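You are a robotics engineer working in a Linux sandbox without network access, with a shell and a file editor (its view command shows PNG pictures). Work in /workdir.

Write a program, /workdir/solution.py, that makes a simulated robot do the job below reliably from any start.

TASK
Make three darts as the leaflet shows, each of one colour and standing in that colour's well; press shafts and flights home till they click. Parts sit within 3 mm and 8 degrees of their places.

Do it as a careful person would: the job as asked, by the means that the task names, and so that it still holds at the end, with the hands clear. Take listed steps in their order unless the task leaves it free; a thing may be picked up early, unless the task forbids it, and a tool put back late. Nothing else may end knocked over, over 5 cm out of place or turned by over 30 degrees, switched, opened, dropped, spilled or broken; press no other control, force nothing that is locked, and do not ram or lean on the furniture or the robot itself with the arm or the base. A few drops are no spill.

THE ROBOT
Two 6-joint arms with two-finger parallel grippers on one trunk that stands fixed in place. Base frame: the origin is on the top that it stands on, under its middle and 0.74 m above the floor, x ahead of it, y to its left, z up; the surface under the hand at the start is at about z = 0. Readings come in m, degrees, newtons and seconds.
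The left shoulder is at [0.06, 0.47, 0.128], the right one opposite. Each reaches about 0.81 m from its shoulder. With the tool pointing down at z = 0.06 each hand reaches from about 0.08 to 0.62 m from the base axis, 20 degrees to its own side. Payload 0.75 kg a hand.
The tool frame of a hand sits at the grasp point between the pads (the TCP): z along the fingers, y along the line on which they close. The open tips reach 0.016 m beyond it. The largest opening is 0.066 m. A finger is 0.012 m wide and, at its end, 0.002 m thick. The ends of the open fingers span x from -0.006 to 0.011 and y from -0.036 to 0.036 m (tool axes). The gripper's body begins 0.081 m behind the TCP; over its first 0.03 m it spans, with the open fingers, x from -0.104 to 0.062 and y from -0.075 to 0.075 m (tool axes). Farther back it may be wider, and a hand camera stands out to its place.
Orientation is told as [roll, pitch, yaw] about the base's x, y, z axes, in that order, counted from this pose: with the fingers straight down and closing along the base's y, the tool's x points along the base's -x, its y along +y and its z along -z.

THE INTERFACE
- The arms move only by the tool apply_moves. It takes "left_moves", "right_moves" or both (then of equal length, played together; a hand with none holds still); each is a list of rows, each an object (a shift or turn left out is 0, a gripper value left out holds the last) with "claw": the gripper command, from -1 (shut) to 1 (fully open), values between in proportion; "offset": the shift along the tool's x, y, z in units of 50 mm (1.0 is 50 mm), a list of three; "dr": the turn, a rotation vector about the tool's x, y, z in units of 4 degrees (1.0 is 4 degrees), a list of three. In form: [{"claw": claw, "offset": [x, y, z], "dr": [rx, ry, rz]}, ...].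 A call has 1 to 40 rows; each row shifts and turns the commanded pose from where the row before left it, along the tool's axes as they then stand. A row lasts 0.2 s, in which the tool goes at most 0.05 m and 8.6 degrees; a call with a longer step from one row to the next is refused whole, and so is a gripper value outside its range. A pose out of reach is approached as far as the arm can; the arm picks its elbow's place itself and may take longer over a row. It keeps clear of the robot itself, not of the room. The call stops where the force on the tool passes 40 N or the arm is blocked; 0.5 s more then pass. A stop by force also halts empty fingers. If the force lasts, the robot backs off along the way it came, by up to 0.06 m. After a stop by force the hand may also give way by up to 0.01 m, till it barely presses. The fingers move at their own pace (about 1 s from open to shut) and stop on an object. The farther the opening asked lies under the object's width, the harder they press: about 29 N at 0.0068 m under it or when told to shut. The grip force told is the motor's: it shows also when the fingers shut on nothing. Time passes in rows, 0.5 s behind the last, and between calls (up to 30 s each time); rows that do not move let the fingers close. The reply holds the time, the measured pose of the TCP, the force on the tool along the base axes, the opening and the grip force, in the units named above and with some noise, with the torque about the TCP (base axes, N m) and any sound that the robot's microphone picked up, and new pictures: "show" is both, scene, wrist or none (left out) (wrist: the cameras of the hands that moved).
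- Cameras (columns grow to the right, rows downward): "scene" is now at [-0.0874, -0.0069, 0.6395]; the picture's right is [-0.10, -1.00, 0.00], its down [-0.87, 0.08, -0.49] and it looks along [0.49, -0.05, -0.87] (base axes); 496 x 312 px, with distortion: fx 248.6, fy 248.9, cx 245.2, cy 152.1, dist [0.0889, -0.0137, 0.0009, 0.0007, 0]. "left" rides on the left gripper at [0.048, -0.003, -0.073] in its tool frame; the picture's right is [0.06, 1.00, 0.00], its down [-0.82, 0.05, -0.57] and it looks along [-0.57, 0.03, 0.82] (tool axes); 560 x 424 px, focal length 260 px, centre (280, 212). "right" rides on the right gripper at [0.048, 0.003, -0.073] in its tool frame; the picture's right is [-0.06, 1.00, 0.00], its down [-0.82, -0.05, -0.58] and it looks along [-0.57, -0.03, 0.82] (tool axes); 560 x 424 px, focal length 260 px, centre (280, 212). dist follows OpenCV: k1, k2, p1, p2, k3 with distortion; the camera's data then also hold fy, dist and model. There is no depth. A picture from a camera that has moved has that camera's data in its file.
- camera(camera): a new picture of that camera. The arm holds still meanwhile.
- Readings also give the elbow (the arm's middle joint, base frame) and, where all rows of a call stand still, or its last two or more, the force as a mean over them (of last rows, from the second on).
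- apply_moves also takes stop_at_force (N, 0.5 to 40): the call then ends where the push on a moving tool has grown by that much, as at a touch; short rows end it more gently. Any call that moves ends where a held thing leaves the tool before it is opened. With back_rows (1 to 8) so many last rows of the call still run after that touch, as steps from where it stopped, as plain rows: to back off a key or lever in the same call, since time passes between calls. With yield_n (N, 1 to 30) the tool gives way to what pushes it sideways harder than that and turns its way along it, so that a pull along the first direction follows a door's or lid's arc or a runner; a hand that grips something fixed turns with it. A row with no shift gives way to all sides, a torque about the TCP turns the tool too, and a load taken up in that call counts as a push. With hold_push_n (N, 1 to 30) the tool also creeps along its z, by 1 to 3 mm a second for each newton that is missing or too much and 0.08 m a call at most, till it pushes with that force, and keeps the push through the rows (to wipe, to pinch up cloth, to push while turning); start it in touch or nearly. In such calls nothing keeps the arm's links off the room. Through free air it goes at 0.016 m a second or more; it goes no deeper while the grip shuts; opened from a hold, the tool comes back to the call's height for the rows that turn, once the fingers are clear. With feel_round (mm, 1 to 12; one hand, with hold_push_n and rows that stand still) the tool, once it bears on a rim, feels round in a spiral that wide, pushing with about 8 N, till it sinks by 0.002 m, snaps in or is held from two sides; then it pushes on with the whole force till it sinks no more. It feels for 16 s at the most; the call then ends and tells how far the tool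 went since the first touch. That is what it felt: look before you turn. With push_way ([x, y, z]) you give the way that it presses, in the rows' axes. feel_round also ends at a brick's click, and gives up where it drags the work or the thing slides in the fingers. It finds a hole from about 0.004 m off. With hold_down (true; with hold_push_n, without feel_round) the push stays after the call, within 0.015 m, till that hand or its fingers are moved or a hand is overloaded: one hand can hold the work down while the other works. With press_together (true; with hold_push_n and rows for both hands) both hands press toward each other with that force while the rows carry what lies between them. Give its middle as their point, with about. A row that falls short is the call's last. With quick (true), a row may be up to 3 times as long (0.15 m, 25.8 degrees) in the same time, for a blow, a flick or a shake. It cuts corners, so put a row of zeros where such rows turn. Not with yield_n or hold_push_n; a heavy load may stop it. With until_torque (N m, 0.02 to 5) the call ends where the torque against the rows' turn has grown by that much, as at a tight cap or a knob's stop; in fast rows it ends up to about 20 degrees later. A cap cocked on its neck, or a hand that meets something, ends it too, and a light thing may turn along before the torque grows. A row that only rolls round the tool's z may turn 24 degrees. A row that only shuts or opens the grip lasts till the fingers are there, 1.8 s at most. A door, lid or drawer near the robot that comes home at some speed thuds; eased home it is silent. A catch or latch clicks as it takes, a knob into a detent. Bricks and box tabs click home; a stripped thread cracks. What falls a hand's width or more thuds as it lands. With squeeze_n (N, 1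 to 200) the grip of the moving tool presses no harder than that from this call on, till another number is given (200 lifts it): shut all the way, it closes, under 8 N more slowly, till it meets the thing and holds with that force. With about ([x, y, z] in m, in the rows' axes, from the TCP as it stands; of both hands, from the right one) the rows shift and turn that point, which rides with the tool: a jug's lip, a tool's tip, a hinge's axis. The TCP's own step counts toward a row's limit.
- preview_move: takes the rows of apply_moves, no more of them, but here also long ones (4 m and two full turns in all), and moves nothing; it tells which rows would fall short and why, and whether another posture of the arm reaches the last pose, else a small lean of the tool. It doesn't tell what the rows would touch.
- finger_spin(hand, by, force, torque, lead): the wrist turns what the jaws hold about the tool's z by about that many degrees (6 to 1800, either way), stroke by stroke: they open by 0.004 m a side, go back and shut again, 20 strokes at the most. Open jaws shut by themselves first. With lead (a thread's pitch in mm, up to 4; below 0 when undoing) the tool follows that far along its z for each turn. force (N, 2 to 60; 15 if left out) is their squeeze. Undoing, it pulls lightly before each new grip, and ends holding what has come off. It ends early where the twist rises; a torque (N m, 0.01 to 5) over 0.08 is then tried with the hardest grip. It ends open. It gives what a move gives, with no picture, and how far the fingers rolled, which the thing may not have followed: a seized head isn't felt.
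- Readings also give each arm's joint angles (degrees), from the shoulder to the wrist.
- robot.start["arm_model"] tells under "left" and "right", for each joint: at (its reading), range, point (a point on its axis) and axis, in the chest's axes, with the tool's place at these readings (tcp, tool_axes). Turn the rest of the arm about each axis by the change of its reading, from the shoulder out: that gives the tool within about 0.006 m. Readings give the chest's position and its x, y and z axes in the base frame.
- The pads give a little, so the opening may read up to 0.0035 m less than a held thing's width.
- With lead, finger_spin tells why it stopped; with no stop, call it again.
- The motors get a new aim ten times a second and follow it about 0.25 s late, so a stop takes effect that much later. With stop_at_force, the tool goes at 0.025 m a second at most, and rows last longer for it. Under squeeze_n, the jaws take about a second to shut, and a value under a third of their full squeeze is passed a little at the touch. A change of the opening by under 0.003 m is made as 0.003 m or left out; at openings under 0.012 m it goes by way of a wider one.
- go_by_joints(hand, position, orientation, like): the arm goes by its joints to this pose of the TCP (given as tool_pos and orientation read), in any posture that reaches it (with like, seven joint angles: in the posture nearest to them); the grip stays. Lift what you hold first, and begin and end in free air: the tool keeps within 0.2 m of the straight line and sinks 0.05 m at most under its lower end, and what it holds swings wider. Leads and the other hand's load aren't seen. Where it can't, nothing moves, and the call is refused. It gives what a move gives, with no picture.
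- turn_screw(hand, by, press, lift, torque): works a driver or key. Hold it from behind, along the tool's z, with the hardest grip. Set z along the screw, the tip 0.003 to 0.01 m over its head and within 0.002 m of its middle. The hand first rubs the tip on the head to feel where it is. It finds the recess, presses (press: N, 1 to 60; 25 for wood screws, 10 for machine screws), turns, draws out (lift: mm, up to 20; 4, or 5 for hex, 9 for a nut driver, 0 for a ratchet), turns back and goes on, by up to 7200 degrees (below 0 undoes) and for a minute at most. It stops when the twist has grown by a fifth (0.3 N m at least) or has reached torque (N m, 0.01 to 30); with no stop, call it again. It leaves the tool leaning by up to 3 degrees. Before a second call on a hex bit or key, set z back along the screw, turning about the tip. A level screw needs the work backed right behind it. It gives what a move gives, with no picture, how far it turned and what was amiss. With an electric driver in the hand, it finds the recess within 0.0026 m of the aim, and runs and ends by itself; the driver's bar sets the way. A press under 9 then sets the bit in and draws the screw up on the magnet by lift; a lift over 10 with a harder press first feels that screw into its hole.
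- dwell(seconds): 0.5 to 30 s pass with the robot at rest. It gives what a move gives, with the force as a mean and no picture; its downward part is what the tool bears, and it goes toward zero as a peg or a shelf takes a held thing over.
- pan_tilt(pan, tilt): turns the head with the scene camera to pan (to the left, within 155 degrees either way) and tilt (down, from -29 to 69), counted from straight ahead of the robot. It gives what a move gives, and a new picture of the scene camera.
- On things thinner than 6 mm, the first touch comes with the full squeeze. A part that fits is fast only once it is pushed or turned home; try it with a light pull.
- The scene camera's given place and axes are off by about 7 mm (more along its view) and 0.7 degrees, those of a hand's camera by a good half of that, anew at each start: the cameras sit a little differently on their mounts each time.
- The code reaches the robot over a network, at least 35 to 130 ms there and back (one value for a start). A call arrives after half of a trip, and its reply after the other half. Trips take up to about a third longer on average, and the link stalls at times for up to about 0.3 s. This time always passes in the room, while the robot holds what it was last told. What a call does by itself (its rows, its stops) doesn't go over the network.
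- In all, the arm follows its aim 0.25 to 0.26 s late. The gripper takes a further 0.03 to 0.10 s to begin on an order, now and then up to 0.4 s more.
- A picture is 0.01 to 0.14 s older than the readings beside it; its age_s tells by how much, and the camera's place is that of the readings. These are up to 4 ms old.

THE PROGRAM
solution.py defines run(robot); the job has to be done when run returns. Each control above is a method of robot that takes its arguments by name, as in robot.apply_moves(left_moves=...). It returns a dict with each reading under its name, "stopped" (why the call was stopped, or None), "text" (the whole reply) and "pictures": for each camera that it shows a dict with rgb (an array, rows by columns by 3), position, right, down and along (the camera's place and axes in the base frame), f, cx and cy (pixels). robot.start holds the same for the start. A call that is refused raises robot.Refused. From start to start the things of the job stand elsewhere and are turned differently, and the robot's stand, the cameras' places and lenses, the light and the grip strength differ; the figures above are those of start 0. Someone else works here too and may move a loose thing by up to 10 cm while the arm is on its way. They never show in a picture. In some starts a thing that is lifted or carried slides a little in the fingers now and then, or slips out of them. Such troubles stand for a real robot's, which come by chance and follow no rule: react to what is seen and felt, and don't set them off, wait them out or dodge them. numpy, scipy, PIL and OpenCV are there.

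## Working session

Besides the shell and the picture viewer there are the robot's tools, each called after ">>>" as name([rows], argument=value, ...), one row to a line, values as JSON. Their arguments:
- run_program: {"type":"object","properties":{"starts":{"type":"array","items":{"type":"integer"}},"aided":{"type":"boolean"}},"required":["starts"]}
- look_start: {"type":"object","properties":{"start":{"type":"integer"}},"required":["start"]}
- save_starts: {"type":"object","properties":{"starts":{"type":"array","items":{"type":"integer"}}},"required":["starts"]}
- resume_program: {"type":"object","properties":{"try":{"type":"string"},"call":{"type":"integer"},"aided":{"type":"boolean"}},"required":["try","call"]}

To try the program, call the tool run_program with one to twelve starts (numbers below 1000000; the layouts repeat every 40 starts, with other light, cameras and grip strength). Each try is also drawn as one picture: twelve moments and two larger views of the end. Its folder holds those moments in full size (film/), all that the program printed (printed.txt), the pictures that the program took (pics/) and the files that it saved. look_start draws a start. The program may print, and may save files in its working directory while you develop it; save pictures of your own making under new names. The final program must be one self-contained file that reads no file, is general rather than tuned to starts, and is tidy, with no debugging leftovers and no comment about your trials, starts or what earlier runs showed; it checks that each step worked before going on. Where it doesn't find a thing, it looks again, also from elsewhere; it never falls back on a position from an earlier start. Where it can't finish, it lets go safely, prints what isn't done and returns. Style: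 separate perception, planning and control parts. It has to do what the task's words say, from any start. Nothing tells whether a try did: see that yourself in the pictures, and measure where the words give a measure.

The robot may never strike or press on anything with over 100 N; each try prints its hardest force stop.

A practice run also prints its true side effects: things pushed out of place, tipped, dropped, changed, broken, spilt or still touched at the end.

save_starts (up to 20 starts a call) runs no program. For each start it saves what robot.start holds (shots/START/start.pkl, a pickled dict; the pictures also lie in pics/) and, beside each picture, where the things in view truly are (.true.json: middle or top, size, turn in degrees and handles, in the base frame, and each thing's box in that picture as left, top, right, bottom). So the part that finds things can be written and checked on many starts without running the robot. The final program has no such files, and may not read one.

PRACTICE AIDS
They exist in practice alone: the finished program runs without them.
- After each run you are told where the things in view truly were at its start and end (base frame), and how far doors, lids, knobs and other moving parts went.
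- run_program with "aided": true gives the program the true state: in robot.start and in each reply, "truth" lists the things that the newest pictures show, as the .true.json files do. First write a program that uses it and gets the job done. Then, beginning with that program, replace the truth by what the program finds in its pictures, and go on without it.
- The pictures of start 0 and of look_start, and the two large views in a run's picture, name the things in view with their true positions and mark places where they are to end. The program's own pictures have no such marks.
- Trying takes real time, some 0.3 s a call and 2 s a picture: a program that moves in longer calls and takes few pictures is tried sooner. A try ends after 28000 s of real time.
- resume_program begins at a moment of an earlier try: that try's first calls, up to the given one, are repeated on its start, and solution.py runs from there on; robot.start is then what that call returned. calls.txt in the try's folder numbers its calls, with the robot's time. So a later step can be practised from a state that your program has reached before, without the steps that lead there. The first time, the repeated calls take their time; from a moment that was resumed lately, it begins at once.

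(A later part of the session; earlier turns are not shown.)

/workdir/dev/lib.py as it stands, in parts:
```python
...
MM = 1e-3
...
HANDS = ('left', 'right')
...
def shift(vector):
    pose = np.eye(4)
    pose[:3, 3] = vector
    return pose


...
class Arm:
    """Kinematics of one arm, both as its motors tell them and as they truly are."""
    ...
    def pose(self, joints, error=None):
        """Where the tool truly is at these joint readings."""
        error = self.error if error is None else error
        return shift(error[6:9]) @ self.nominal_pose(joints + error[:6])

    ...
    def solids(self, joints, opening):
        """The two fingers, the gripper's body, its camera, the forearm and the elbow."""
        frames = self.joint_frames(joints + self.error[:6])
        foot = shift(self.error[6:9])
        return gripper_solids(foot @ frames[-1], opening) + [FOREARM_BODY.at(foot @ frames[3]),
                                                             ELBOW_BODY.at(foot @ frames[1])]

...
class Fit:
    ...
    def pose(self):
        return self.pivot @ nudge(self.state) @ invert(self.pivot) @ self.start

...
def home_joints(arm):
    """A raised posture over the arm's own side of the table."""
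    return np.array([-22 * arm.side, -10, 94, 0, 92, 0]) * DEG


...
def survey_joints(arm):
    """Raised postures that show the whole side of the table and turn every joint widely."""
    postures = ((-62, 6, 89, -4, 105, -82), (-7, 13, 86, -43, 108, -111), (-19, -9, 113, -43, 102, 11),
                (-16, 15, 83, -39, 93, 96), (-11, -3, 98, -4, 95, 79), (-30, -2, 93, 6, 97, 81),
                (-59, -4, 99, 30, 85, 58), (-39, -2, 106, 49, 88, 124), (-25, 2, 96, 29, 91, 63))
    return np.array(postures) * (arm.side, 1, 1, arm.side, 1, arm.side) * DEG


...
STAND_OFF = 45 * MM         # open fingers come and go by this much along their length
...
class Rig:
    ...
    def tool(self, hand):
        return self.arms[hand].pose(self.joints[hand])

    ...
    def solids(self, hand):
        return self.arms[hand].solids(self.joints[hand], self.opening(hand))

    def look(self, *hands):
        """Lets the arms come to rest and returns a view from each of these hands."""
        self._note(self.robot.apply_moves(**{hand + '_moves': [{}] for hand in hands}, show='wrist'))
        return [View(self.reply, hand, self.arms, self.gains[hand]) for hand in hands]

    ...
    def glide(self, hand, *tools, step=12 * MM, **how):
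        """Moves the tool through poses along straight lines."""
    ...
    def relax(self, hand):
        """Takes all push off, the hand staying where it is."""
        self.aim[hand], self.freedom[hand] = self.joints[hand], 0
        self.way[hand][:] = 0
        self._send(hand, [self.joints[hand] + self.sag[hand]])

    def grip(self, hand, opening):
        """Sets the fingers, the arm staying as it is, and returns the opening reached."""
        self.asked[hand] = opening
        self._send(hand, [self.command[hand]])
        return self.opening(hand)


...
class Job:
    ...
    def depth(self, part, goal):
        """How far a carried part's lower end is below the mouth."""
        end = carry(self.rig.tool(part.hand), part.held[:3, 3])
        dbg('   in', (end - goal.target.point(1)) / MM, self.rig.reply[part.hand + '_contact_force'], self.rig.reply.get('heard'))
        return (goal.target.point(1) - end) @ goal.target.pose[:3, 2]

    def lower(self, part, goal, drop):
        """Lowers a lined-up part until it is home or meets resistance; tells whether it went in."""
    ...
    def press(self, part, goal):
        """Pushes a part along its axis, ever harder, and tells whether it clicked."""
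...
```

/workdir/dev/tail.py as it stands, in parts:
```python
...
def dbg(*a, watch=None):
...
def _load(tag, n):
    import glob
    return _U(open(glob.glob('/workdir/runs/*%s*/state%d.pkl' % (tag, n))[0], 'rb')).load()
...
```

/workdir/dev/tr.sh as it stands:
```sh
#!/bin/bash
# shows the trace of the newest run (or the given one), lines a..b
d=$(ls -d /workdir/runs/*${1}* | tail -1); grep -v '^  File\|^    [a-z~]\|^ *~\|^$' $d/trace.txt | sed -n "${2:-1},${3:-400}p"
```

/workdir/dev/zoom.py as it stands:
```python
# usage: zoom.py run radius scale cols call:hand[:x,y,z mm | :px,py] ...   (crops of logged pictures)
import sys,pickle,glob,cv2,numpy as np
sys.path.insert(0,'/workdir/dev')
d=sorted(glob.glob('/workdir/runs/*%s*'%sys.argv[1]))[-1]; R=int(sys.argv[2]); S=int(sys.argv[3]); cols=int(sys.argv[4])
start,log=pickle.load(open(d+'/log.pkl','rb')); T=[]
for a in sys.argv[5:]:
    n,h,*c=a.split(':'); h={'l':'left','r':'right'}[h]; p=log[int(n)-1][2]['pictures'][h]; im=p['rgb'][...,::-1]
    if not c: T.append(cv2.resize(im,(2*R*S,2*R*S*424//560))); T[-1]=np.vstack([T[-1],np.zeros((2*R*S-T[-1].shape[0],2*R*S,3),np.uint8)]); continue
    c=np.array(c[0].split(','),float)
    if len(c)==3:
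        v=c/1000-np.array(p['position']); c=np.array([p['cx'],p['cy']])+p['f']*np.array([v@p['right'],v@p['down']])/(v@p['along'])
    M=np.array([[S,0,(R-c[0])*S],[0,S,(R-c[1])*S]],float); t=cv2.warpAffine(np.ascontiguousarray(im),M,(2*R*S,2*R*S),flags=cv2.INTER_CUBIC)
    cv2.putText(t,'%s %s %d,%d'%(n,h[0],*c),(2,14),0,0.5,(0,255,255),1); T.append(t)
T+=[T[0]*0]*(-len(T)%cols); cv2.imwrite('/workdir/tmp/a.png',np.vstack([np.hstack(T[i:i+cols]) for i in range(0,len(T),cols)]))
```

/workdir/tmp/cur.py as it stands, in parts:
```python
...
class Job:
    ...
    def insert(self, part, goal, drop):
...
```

```bash
cd /workdir && dev/tr.sh 024 | grep -v 'settle\|travel\|support\|saved' | sed -n '28,200p' | cut -c1-170
```

```text
 130 190.7    in [ 0.3  0.5 -3.7] [0.8, -2.0, 2.7] None
 131 191.7    in [-0.1  0.5 -7.6] [0.8, -1.0, 2.7] None
 132 192.7    in [-0.1  0.4 -9.2] [0.8, -1.3, 8.2] None
 136 197.6   placed 0.85 [ 0.3  0.1 -2.5] [-1.8 -0.5 -0. ] top [290.1  71.6  47.5] | err [ 0.2 -0.8 -2.4] t0 | err [ 2.1 -1.1 -0.2] t0 REL [-1.9  0.3 -2.3]
 136 197.6 green shaft by left cost 0.8 tilt 24.00
 139 201.8   pick correction [-0.   0.1 -0.2] [0. 0. 0.]
 143 207.8   grip 4.60 24.10
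 151 220.4   line up [-0.1 -1.6 30.1] lean 2.5 sd [0.2 0.4] | err [-0.3 -1.5 -1.1] t1 | err [-0.5 -1.9 -2.1] t0 REL [0.2 0.4 1.1]
 155 226.9   line up [0.4 0.2 4.8] lean 1.3 sd [0.1 0.3] | err [-0.6 -1.1 -1.1] t2 | err [-0.6 -1.9 -1.9] t0 REL [-0.   0.8  0.8]
 155 226.9    in [0.4 0.2 4.8] [5.4, -12.7, 2.2] None
 156 228.4    in [ 0.6 -0.4 -1.4] [5.7, -12.0, 2.7] None
 157 229.4    in [ 0.9 -0.4 -4.3] [5.5, -12.2, 2.8] None
 158 230.4    in [ 1.  -0.9 -7.7] [1.5, -4.5, 2.7] None
 159 231.4    in [  0.7  -1.  -10.9] [2.1, -3.2, 3.1] None
 160 232.4    in [  1.5  -2.  -11.9] [-0.5, 1.6, 4.3] None
 161 233.4    in [  2.4  -3.8 -12.1] [3.8, -8.7, 9.8] None
 161 233.4    in [  2.4  -3.8 -12.1] [3.8, -8.7, 9.8] None
 162 234.2    in [  1.5  -3.6 -12. ] [2.7, -5.2, 9.1] None
 163 235.0    in [  0.1  -1.3 -12.6] [4.1, -5.7, 12.0] None
 164 235.8    in [ -2.    1.5 -13.5] [-1.3, 4.5, 13.6] snap
 168 241.0   placed 0.97 [ 0.9 -0.7 -0.1] [-0.   0.4  0. ] top [308.4 -78.9 153.4] | err [-0.2 -2.2 -2.6] t0 | err [-0.6 -1.9 -1.9] t0 REL [ 0.4 -0.3 -0.7]
 168 241.0 blue shaft by left cost 0.4 tilt 12.00
 171 245.9   pick correction [-0.1 -0.3 -0.2] [ 0.2 -0.  -0. ]
 175 252.1   grip 4.90 24.00
 181 260.9   line up [ 3.4 -1.  29.7] lean 0.9 sd [0.2 0.4] | err [-0.3 -1.5 -1.1] t1 | err [ 0.3 -1.2 -1.8] t0 REL [-0.6 -0.2  0.7]
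 186 269.2   line up [-0.  -0.2  3.7] lean 0.3 sd [0.2 0.3] | err [-0.  -1.  -0.3] t1 | err [ 0.3 -1.2 -2. ] t0 REL [-0.3  0.2  1.7]
 186 269.2    in [-0.  -0.2  3.7] [2.1, -3.2, 3.2] None
 187 270.7    in [-0.   0.5 -4.1] [0.7, -2.7, 3.6] None
 188 271.7    in [ 0.3  0.  -7.2] [0.7, -2.5, 3.6] None
 189 272.7    in [  0.1   0.6 -11.6] [1.9, -2.9, 3.4] None
 190 273.7    in [  0.9  -0.7 -11.4] [1.8, -3.0, 7.1] None
 190 273.7    in [  0.9  -0.7 -11.4] [1.8, -3.0, 7.1] None
 191 274.5    in [  1.4  -1.7 -11.8] [3.7, -8.0, 13.7] None
 192 275.3    in [  1.2  -1.1 -11.9] [4.3, -8.6, 15.2] None
 193 276.2    in [  0.2   0.8 -13. ] [1.1, -4.5, 16.0] snap
 197 280.2   placed 0.98 [ 0.5 -1.4 -0.4] [-0.6 -0.   0. ] top [298.9  -3.6 153.7] | err [ 0.3 -1.7 -2.3] t0 | err [ 0.3 -1.2 -2. ] t0 REL [-0.  -0.5 -0.3]
 197 280.2 red shaft by left cost 0.3 tilt 0.00
 200 285.7   pick correction [ 0.1  0.1 -0.5] [ 0. -0. -0.]
 205 293.8   grip 4.60 23.90
 211 310.3   line up [ 1.9 -1.9 32.5] lean 1.4 sd [0.2 0.3] | err [-0.3 -1.2 -0.9] t2 | err [-0.1 -1.5 -2.3] t0 REL [-0.2  0.4  1.4]
 214 315.1   line up [-0.5  0.3  3.4] lean 0.5 sd [0.2 0.2] | err [-0.6 -1.4 -1.1] t1 | err [-0.  -1.4 -2.5] t0 REL [-0.6  0.   1.4]
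 214 315.1    in [-0.5  0.3  3.4] [1.8, -3.2, 3.7] None
 215 316.6    in [ 0.1 -0.3 -2.9] [0.9, -1.6, 4.0] None
 216 317.6    in [ 0.2 -0.2 -5.8] [1.4, -1.4, 2.9] None
 217 318.6    in [ 0.6 -0.6 -9.8] [0.8, -1.8, 3.5] None
 218 319.6    in [  0.2  -0.8 -11.6] [0.8, -2.0, 4.4] None
 219 320.6    in [  1.5  -2.3 -12. ] [4.2, -5.3, 13.0] None
 219 320.6    in [  1.5  -2.3 -12. ] [4.2, -5.3, 13.0] None
 220 321.4    in [  0.4  -2.2 -12. ] [0.1, -1.5, 11.9] None
 221 322.2    in [ -0.8  -0.1 -13.1] [-1.2, 2.1, 12.4] snap
 225 327.1   placed 0.98 [-0.9 -0.5  0.2] [ 1.6  0.3 -0. ] top [288.9  71.2 153.7] | err [ 0.1 -2.1 -2.3] t0 | err [ 1.  -2.4 -2.5] t0 REL [-0.9  0.4  0.2]
 225 327.1 brass collar by right cost 1.5 tilt 44.00
 228 337.1   pick correction [-0.4 -0.   0.2] [-0.3 -0.6 -0. ]
 232 342.9   grip 14.10 24.40
 240 353.9   line up [ 1.2 -2.3 25.1] lean 1.6 sd [0.2 0.4] | err [-0.4 -2.  -1.4] t0 | err [-0.5 -1.8 -2. ] t0 REL [ 0.1 -0.2  0.6]
 245 362.2   line up [0.4 0.2 3.2] lean 0.5 sd [0.1 0.3] | err [-1.2 -1.4 -1.2] t2 | err [-0.6 -1.7 -1.9] t0 REL [-0.6  0.2  0.7]
 245 362.2    in [0.4 0.2 3.2] [3.8, 1.5, 3.3] None
 246 363.7    in [-0.2 -0.4 -3.6] [0.3, 0.0, 4.6] None
 247 364.7    in [-0.1 -0.1 -7.1] [1.4, 1.3, 4.3] None
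 248 365.9    in [ -0.3  -0.7 -14.7] [1.0, 1.7, 3.3] None
 249 367.7    in [  0.2  -0.6 -28.7] [2.2, 1.6, 3.0] None
 250 369.1    in [  0.8  -0.6 -49.1] [1.2, 2.0, 3.1] None
 251 370.3    in [  0.5  -0.8 -69.7] [1.9, 0.8, 3.4] None
 252 371.3    in [  0.5  -0.6 -87. ] [2.7, 1.0, 3.1] None
 253 372.1    in [  0.8  -0.2 -95.7] [1.5, 2.1, 2.9] None
 254 372.9    in [   0.4   -0.6 -101.3] [2.1, 1.7, 3.6] None
 255 373.7    in [   0.5   -0.7 -103.5] [2.4, -0.1, 2.5] None
 259 377.7   placed 0.89 [-0.5  0.8  0.6] [-0.3 -0.8 -0. ] top [308.2 -78.4  60. ] | err [-0.6 -1.5 -1.5] t0 | err [-0.6 -1.7 -1.9] t0 REL [-0.   0.2  0.4]
 259 377.7 brass collar by left cost 2.3 tilt 12.00
 262 384.3   pick correction [-0.2  0.3  0. ] [-0.  -0.3  0. ]
 265 388.6   grip 13.70 23.80
 273 400.4   line up [-4.3 -1.8 28.7] lean 1.1 sd [0.1 0.6] | err [-1.7 -0.   1.2] t0 | err [-0.  -1.  -1.9] t0 REL [-1.7  1.   3.2]
 279 410.5   line up [0.3 0.6 3.4] lean 0.4 sd [0.1 0.4] | err [-1.5 -0.4  1.3] t1 | err [-0.3 -0.8 -1.6] t0 REL [-1.2  0.4  2.9]
 279 410.5    in [0.3 0.6 3.4] [5.7, -12.7, 2.7] None
 280 412.0    in [ 0.3 -0.1 -2.6] [4.1, -11.8, 2.9] None
 281 413.0    in [ 0.2  0.2 -5.3] [4.7, -11.5, 2.3] None
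 282 414.2    in [  0.    0.4 -10.4] [4.1, -11.2, 2.2] None
 283 415.8    in [  0.1  -0.  -19.7] [-0.4, 2.7, 0.9] None
 284 417.6    in [  0.3   0.4 -36.8] [0.1, -2.1, 4.3] None
 285 418.8    in [  0.4   0.5 -53. ] [0.6, -1.7, 2.6] None
 286 419.6    in [  0.3   0.7 -61.3] [0.4, -2.1, 2.8] None
 287 420.4    in [  0.6   0.3 -65.1] [0.6, -1.3, 2.9] None
 288 421.2    in [  0.7   0.3 -67.6] [0.8, -1.8, 3.4] None
 292 425.3   placed 0.56 [ 0.8 -1.   2.5] [ 1.8 -1.1  0. ] top [300.   -5.1  62.2] | err [ 1.2 -3.   0.7] t0 | err [-0.3 -0.8 -1.6] t0 REL [ 1.5 -2.2  2.3]
 292 425.3 brass collar by right cost 3.1 tilt 76.00
 295 431.6   pick correction [0.  0.3 0.4] [-1.5 -0.2 -1.9]
 300 439.5   grip 14.10 23.50
 308 455.9   line up [ 1.  -1.9 20.9] lean 1.7 sd [0.2 0.4] | err [-1.1 -1.4 -1. ] t4 | err [-0.2 -2.7 -1.4] t0 REL [-1.   1.3  0.4]
 310 458.5   line up [ 0.3 -0.1  4.8] lean 0.4 sd [0.1 0.3] | err [-1.  -1.7 -1. ] t2 | err [-0.3 -2.7 -1.3] t0 REL [-0.7  1.   0.3]
 310 458.5    in [ 0.3 -0.1  4.8] [1.0, 1.0, 2.8] None
 311 460.0    in [-0.  -0.2 -2.8] [1.5, 1.4, 2.2] None
 312 461.0    in [ 0.5 -0.5 -9.6] [-8.9, -10.6, -0.4] None
 313 462.4    in [  0.9   0.  -15.4] [0.1, 0.1, 1.7] None
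 314 464.0    in [  0.9  -0.2 -30.9] [1.4, 2.0, 1.5] None
 315 465.4    in [  1.4   0.3 -49.7] [-1.0, -2.1, 2.2] None
 316 466.2    in [  1.4   0.3 -59.6] [2.5, 0.2, 2.2] None
 317 467.1    in [  1.1   0.4 -64.1] [2.2, 1.9, 1.9] None
 318 467.9    in [  1.4   0.3 -67.1] [1.4, 1.8, 2.3] None
 322 472.4   placed 0.80 [-0.6 -0.8  0.1] [-0.8 -1.4 -0. ] top [288.3  70.1  59.8] | err [-0.6 -2.  -1.7] t0 | err [-0.3 -2.7 -1.3] t0 REL [-0.3  0.7 -0.4]
 322 472.4 green flight by right cost 4.1 tilt 54.00
 325 479.9   pick correction [ 0.2 -1.1 -1. ] [ 6.  -0.  -0.1]
 331 489.6   grip 10.60 23.90
 337 501.2   line up [-1.2 -7.6 28.6] lean 2.9 sd [0.1 0.2] | err [-4.2 -2.8 -0.1] t2 | err [-0.8 -0.5 -1.6] t0 REL [-3.4 -2.4  1.5]
 341 508.0   line up [-0.2 -0.5  4.8] lean 0.4 sd [0.1 0.2] | err [-3.8 -2.6 -0.8] t4 | err [-0.6 -0.5 -1.5] t0 REL [-3.3 -2.1  0.8]
 341 508.0    in [-0.2 -0.5  4.8] [-0.1, 1.8, 3.7] None
 342 509.5    in [ 0.9  0.7 -1.7] [-0.8, 1.2, 3.1] None
 343 510.5    in [ 2.   1.2 -3. ] [-0.1, 1.6, 4.4] None
 344 511.5    in [ 2.1  1.7 -3.8] [-0.1, 1.8, 6.1] None
 345 512.5    in [ 2.6  2.5 -4.6] [-0.2, 2.0, 8.3] None
 350 516.1   line up [-0.4 -0.7  5.7] lean 2.2 sd [0.1 0.2] | err [-3.5 -2.8 -0.5] t5 | err [ -1.1  -0.2 -12.1] t1 REL [-2.5 -2.7 11.7]
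 356 526.6   line up [-0.6 -0.7  4.4] lean 1.3 sd [0.1 0.2] | err [-3.  -2.7 -0.4] t3 | err [  0.2  -3.3 -11.7] t3 REL [-3.3  0.6 11.4]
Traceback (most recent call last):
<run_path>.Setback: the green shaft is not seen where it should be
cpu 37 s, clock 540
```

```bash
cd /workdir && dev/tr.sh 024 | sed -n '/green flight by/,$p' | cut -c1-200; python dev/zoom.py 024 50 4 4 337:l:309,-78,160 341:l:309,-78,160 350:l:309,-78,160 356:l:309,-78,160 337:r:309,-78,160 341:r:309,-78,160 350:r:309,-78,160 356:r:309,-78,160; ls runs/024_start7
```

```text
 322 472.4 green flight by right cost 4.1 tilt 54.00
 323 472.4   travel right 3 [  49.3  -14.9  145.2  -45.3   39.4 -116.5]
 325 479.9   pick correction [ 0.2 -1.1 -1. ] [ 6.  -0.  -0.1]
 327 483.0    settle [-0.  -2.4 -0.3]
 328 484.8    settle [-1.  -0.9 -0.8]
 329 486.6    settle [2.  1.  0.4]
 330 488.4    settle [-0.   0.5  0.2]
 331 489.6   grip 10.60 23.90
 333 490.8   travel right 2 [ 62.4  -9.3 115.7 -27.4  22.2  34.1]
 335 496.5   travel left 2 [-70.6  -0.8 111.8 -36.9  34.3 -24.3]
 337 501.2     support green flight 0.66 [72, 50] [-0.3 -0.2 -0.3] [ 0.3 -0.4  0.2]
 337 501.2     support green shaft 0.96 [9, 60] [0.7 0.9 0.3] [-0.3 -0.9  0. ]
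 337 501.2   line up [-1.2 -7.6 28.6] lean 2.9 sd [0.1 0.2] | err [-4.2 -2.8 -0.1] t2 | err [-0.8 -0.5 -1.6] t0 REL [-3.4 -2.4  1.5]
 338 503.6    settle [0.4 1.9 1.3]
 339 505.4    settle [ 1.1  0.2 -0.3]
 340 507.2    settle [-0.  -0.5  1.1]
 341 508.0     support green flight 0.68 [71, 51, 69, 46] [-0.1 -0.3 -0.3] [ 0.1 -0.4  0.2]
 341 508.0     support green shaft 0.94 [9, 60, 22, 60] [0.7 1.  0.3] [-0.1 -0.6  0. ]
 341 508.0   line up [-0.2 -0.5  4.8] lean 0.4 sd [0.1 0.2] | err [-3.8 -2.6 -0.8] t4 | err [-0.6 -0.5 -1.5] t0 REL [-3.3 -2.1  0.8]
 341 508.0 saved 341
 341 508.0    in [-0.2 -0.5  4.8] [-0.1, 1.8, 3.7] None
 342 509.5    in [ 0.9  0.7 -1.7] [-0.8, 1.2, 3.1] None
 343 510.5    in [ 2.   1.2 -3. ] [-0.1, 1.6, 4.4] None
 344 511.5    in [ 2.1  1.7 -3.8] [-0.1, 1.8, 6.1] None
 345 512.5    in [ 2.6  2.5 -4.6] [-0.2, 2.0, 8.3] None
 348 514.1   travel left 1 [-70.4  -0.4 113.8 -39.6  32.6 -21. ]
 350 516.1     support green flight 0.64 [71, 47] [-0.  -0.1 -0.2] [-0.  0.  0.]
 350 516.1     support green shaft 0.84 [25, 62] [0.2 1.5 0.4] [0.1 1.2 0. ]
 350 516.1   line up [-0.4 -0.7  5.7] lean 2.2 sd [0.1 0.2] | err [-3.5 -2.8 -0.5] t5 | err [ -1.1  -0.2 -12.1] t1 REL [-2.5 -2.7 11.7]
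 351 518.4    settle [0.8 2.5 1.9]
 352 520.1    settle [1.7 0.5 0.7]
 353 522.0    settle [-1.2 -0.   0.1]
 354 523.8    settle [1.5 0.4 0.7]
 355 525.8    settle [-0.2 -0.6 -0.6]
 356 526.6     support green flight 0.64 [71, 47, 67, 47] [-0.1 -0.2  0.2] [ 0.1  0.2 -0. ]
 356 526.6     support green shaft 0.73 [25, 62, 23, 63] [ 1.2  3.2 -0.2] [0.9 0.5 0. ]
 356 526.6   line up [-0.6 -0.7  4.4] lean 1.3 sd [0.1 0.2] | err [-3.  -2.7 -0.4] t3 | err [  0.2  -3.3 -11.7] t3 REL [-3.3  0.6 11.4]
 357 528.5    settle [1.3 0.4 0.5]
 358 530.2    settle [-0.5  0.1 -0.9]
 359 532.0    settle [-1.  -0.2  0.2]
 360 533.9    settle [0.3 0.7 0.6]
 361 535.7    settle [ 0.9 -0.5  0. ]
 362 537.5    settle [ 1.4 -0.3 -0.1]
 363 539.3    settle [-0.4  0.5  0.6]
 364 540.1     support green flight 0.61 [71, 47, 68, 47, 69, 47] [ 0.1 -0.4  0.1] [ 0.   0.4 -0.2]
 364 540.1     support green shaft 0.13 [25, 65, 24, 66, 23, 66] [-0.8  5.5 -1. ] [1.6 1.7 0. ]
Traceback (most recent call last):
<run_path>.Setback: the green shaft is not seen where it should be
cpu 37 s, clock 540
calls.txt
film
film.png
log.pkl
pics
printed.txt
solution.py
state106.pkl
state113.pkl
state129.pkl
state136.pkl
state155.pkl
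state168.pkl
state186.pkl
state197.pkl
state214.pkl
state225.pkl
state245.pkl
state259.pkl
state279.pkl
state292.pkl
state310.pkl
state322.pkl
state341.pkl
state55.pkl
state71.pkl
state78.pkl
tiles0.png
tiles1.png
trace.txt
```

View /workdir/tmp/a.png

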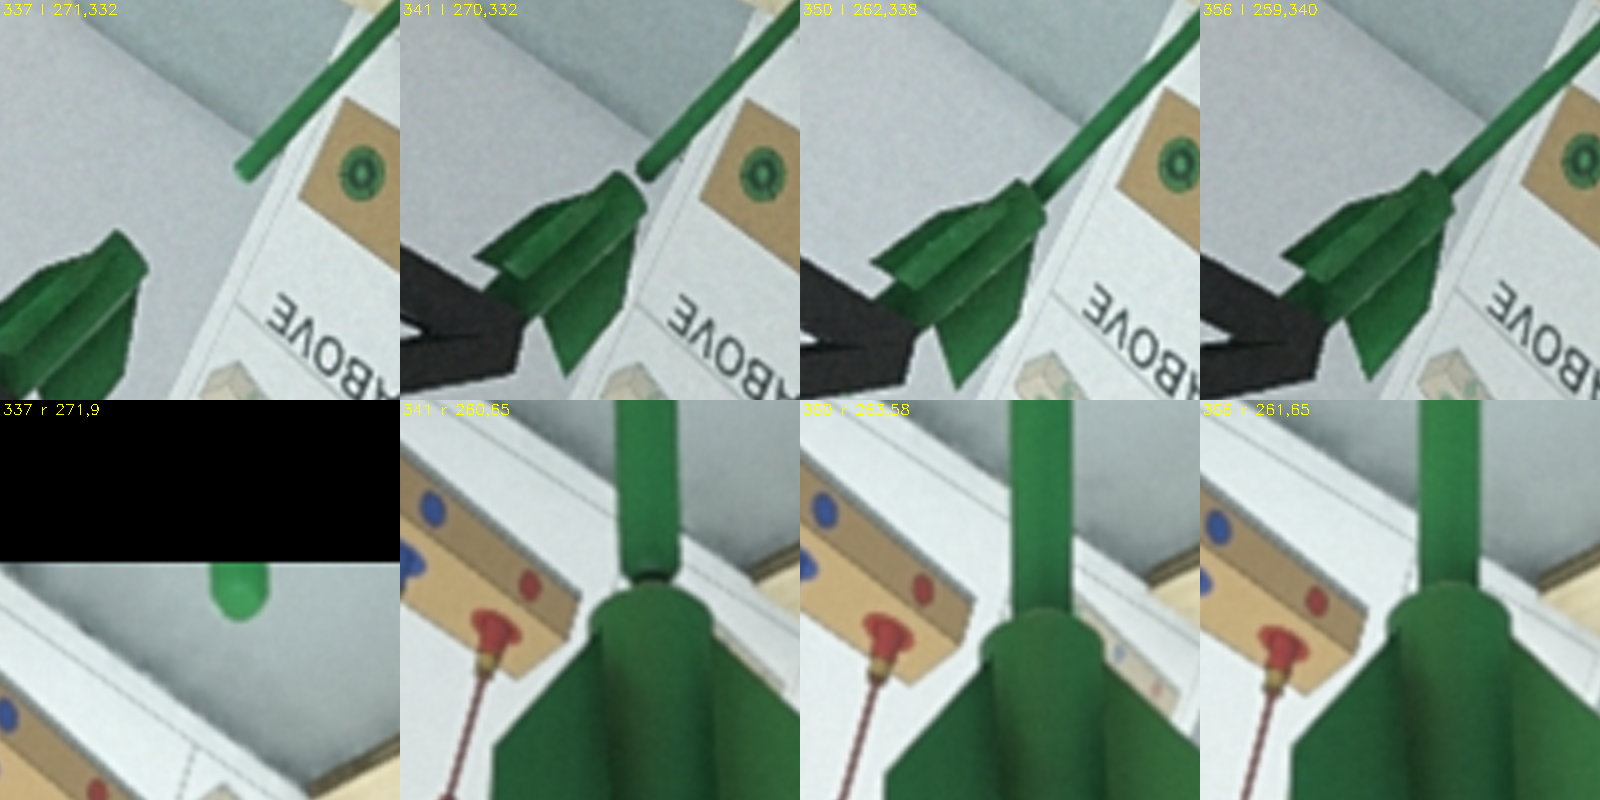

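```bash
cd /workdir && cat > tmp/x.py <<'EOF'

def _run(robot):
    job, part, goal, drop = _load('024', 341)
    job.lower(part, goal, drop)
    goal.depth = 25 * MM
    dbg(job.press(part, goal))
    job.rig.relax(part.hand); job.depth(part, goal)
    job.rig.grip(part.hand, 0.02)
    job.rig.glide(part.hand, job.rig.tool(part.hand) @ shift(-Z * STAND_OFF))
    job.rig.look(*HANDS)
EOF
cat dev/lib.py dev/tail.py tmp/x.py > solution.py
```

```text
(no output)
```

>>> resume_program(try="024_start7", call=341, aided=true)

```text
start 7: the program ran to its end; ended at 521 s after 13 calls; force stops 0; side effects: none; picture: runs/025_start7/film.png
truly, at the start (base frame, m): dart stand middle [0.299, -0.002, 0.016], turned -82.0 degrees; red dart nose middle [0.211, 0.289, 0.023], turned 94.0 degrees; brass collar middle [0.412, 0.097, 0.006], turned -40.0 degrees; blue dart nose middle [0.383, 0.361, 0.023], turned 157.0 degrees; green dart nose middle [0.199, 0.013, 0.014], turned 62.0 degrees; brass collar middle [0.272, -0.396, 0.007], turned 4.0 degrees; red dart shaft middle [0.379, 0.195, 0.071], turned -91.0 degrees; red dart flight middle [0.208, -0.278, 0.023], turned -28.0 degrees; blue dart shaft middle [0.381, 0.324, 0.071], turned -91.0 degrees; blue dart flight middle [0.419, -0.145, 0.014], turned 46.0 degrees; green dart shaft middle [0.38, 0.259, 0.071], turned -91.0 degrees; green dart flight middle [0.354, -0.325, 0.023], turned -76.0 degrees; shaft board middle [0.32, 0.261, 0.017], turned -91.0 degrees; flight board middle [0.312, -0.271, 0.011], turned -91.0 degrees; dart leaflet middle [0.562, -0.009, 0.133], turned -91.0 degrees
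truly, at the end (base frame, m): dart stand middle [0.299, -0.002, 0.016], turned -82.0 degrees; red dart nose middle [0.289, 0.073, 0.036], turned -160.0 degrees; brass collar middle [0.309, -0.077, 0.056], turned -19.0 degrees; green dart nose middle [0.309, -0.077, 0.036], turned 66.0 degrees; brass collar middle [0.289, 0.072, 0.056], turned -143.0 degrees; red dart shaft middle [0.289, 0.073, 0.096], turned 114.0 degrees; red dart flight middle [0.208, -0.278, 0.023], turned -28.0 degrees; blue dart shaft middle [0.299, -0.002, 0.096], turned 159.0 degrees; blue dart flight middle [0.419, -0.145, 0.014], turned 46.0 degrees; green dart shaft middle [0.309, -0.077, 0.096], turned -10.0 degrees; green dart flight middle [0.313, -0.074, 0.166], turned 129.0 degrees; flight board middle [0.312, -0.271, 0.011], turned -91.0 degrees; dart leaflet middle [0.562, -0.009, 0.133], turned -91.0 degrees; shaft board middle [0.319, 0.261, 0.017], turned -91.0 degrees
```

```bash
cd /workdir && ls runs | tail -2; dev/tr.sh 025; tail -3 runs/024_start7/calls.txt | cut -c1-200
```

```text
024_start7
025_start7
   0   0.0    in [-0.2 -0.5  4.8] [-0.1, 1.8, 3.7] None
   1 509.5    in [ 1.   0.9 -2.2] [-0.1, 1.8, 4.4] None
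   2 510.5    in [ 1.4  1.2 -2.9] [-1.2, 0.9, 5.1] None
   3 511.5    in [ 2.2  2.2 -4. ] [-0.4, 2.3, 7.0] None
   4 512.5    in [ 3.1  2.7 -4.7] [-0.3, 2.0, 7.7] None
   4 512.5    in [ 3.1  2.7 -4.7] [-0.3, 2.0, 7.7] None
   5 513.4    in [-1.4  0.4 -9.5] [-0.4, -2.1, 7.0] None
   6 514.2    in [ -0.4  -0.6 -10.1] [-0.5, -0.6, 10.0] None
   7 515.1    in [ -0.8  -0.8 -11.1] [-1.2, 2.0, 12.3] None
   8 515.9    in [  0.1  -0.5 -11.2] [-1.6, 0.8, 15.3] None
   9 516.7    in [ -0.1  -1.9 -15.7] [-0.2, 0.8, 17.4] snap
   9 516.7 True
  10 517.5    in [ -0.   -1.8 -15.3] [-0.2, 0.1, 1.1] None
cpu 0 s, clock 521
362 537.5 s apply_moves
363 539.3 s apply_moves
364 540.1 s apply_moves
```

```bash
cd /workdir && cp -r src tmp/src_v1 && cat dev/replay.py dev/tparts.py | head -120; python - <<'EOF'
import sys; sys.path.insert(0,'/workdir/dev')
from lib import *
np.set_printoptions(precision=3,suppress=True)
a=Arm('left')
for j in list(survey_joints(a))+[home_joints(a)]:
    print(a.pose(j)[:3,3], min(s.points[:,2].min() for s in a.solids(j,0.066)[:4]).round(3))
EOF
```

```text
"""Replays a logged try through the run's own (or the present) program."""
import os; os.environ['OMP_NUM_THREADS']='1'
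import sys,pickle,types,numpy as np
np.set_printoptions(precision=1,suppress=True,linewidth=220)
class End(BaseException): pass
class Fake:
    class Refused(Exception): pass
    def __init__(s,d,upto=10**9): s.start,s.log=pickle.load(open(d+'/log.pkl','rb')); s.i=0; s.upto=min(upto,len(s.log))
    def __getattr__(s,name):
        def call(**k):
            if s.i>=s.upto: raise End()
            n,a,r=s.log[s.i]; s.i+=1
            if n!=name: print('replay mismatch at',s.i,n,name); raise End()
            return r
        return call
def module(path):
    m=types.ModuleType('sol'); sys.modules['sol']=m; exec(compile(open(path).read(),path,'exec'),m.__dict__); return m
def replay(d,m=None,upto=10**9):
    m=m or module(d+'/solution.py'); f=Fake(d,upto); J=[]
    oi=m.Job.__init__
    def init(self,r): oi(self,r); J.append(self)
    m.Job.__init__=init; m.fake=f
    try: m._run(m._Proxy(f))
    except End: pass
    except Exception as e: print('ended:',repr(e))
    return m,J[0]
from tcal import *
def loadcal(d):
    log,arms,views=load(d); err,stand,boards=pickle.load(open(d+'/cal.pkl','rb'))
    for h in HANDS: arms[h].error=err[h]
    for v in views: v.place(arms)
    return log,arms,views,Scene(stand,boards)
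def crop(v,solids,centre,R=30,S=4):
    c=v.project(centre)[0]; M=np.array([[S,0,(R-c[0])*S],[0,S,(R-c[1])*S]])
    t=cv2.warpAffine(v.image[...,::-1],M,(2*R*S,2*R*S),flags=cv2.INTER_CUBIC)
    for so in solids:
        p,_,_=visible_outline(v,so)
        for q in v.project(p)[0]: cv2.circle(t,tuple((M@np.r_[q,1]).round().astype(int).tolist()),1,(255,255,255),-1)
    return t
def sheet(tiles,n,f='tmp/m.png'):
    tiles=list(tiles)
    while len(tiles)%n: tiles.append(tiles[0]*0)
    cv2.imwrite('/workdir/'+f,np.vstack([np.hstack(tiles[i:i+n]) for i in range(0,len(tiles),n)]))
if __name__=='__main__':
  for d in sys.argv[1:]:
    log,arms,views,sc=loadcal(d); t=time.time(); find_parts(sc,views); t=time.time()-t
    T={}
    for r in log:
        for x in r['truth']: T[(x['name'],tuple(np.round(x['centre'],2)))]=x
    G=[P[:2,3]-[x for x in T.values() if x['name']==n][0]['centre'][:2] for P,n in zip([sc.stand]+sc.boards,('dart stand','shaft board','flight board'))]
    pos=np.array([P[:2,3] for P in [sc.stand]+sc.boards])
    print(d[-8:],'%.1fs'%t,end=' ')
    for p in sc.parts:
        if p.pose is None: print('\n  MISSING',p); continue
        s=p.solid(); c=[x for x in T.values() if p.kind.name in x['name'] and p.colour in x['name']]
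        e=min((s.centre-x['centre'] for x in c),key=np.linalg.norm) if p.kind is not FLIGHT else min((p.point(0.5)-x['centre'] for x in c),key=np.linalg.norm)
        w=1/np.linalg.norm(pos-s.centre[:2],axis=1)**2; e[:2]-=w@G/w.sum()
        f=resting_fit(p,p.pose); refine([f],p.views,sc,(2,))
        print('%s%s%s %.1f/%.0f%%'%(p.colour[0],p.kind.name[0].upper(),'' if p.stands() else '_',np.linalg.norm(e)*1000,100*f.support())+(' h%.1f'%hole_evidence(p,p.pose,p.views,sc) if p.kind.holes else ''),end='| ')
    print()
    pickle.dump([p.pose for p in sc.parts],open(d+'/parts.pkl','wb'))
[0.199 0.18  0.207] 0.18
[0.381 0.3   0.232] 0.2
[0.232 0.27  0.232] 0.196
[0.41  0.239 0.209] 0.186
[0.36  0.398 0.208] 0.186
[0.349 0.327 0.228] 0.207
[0.32  0.23  0.232] 0.208
[0.4   0.389 0.229] 0.196
[0.408 0.414 0.212] 0.193
[0.356 0.351 0.266] 0.249
```

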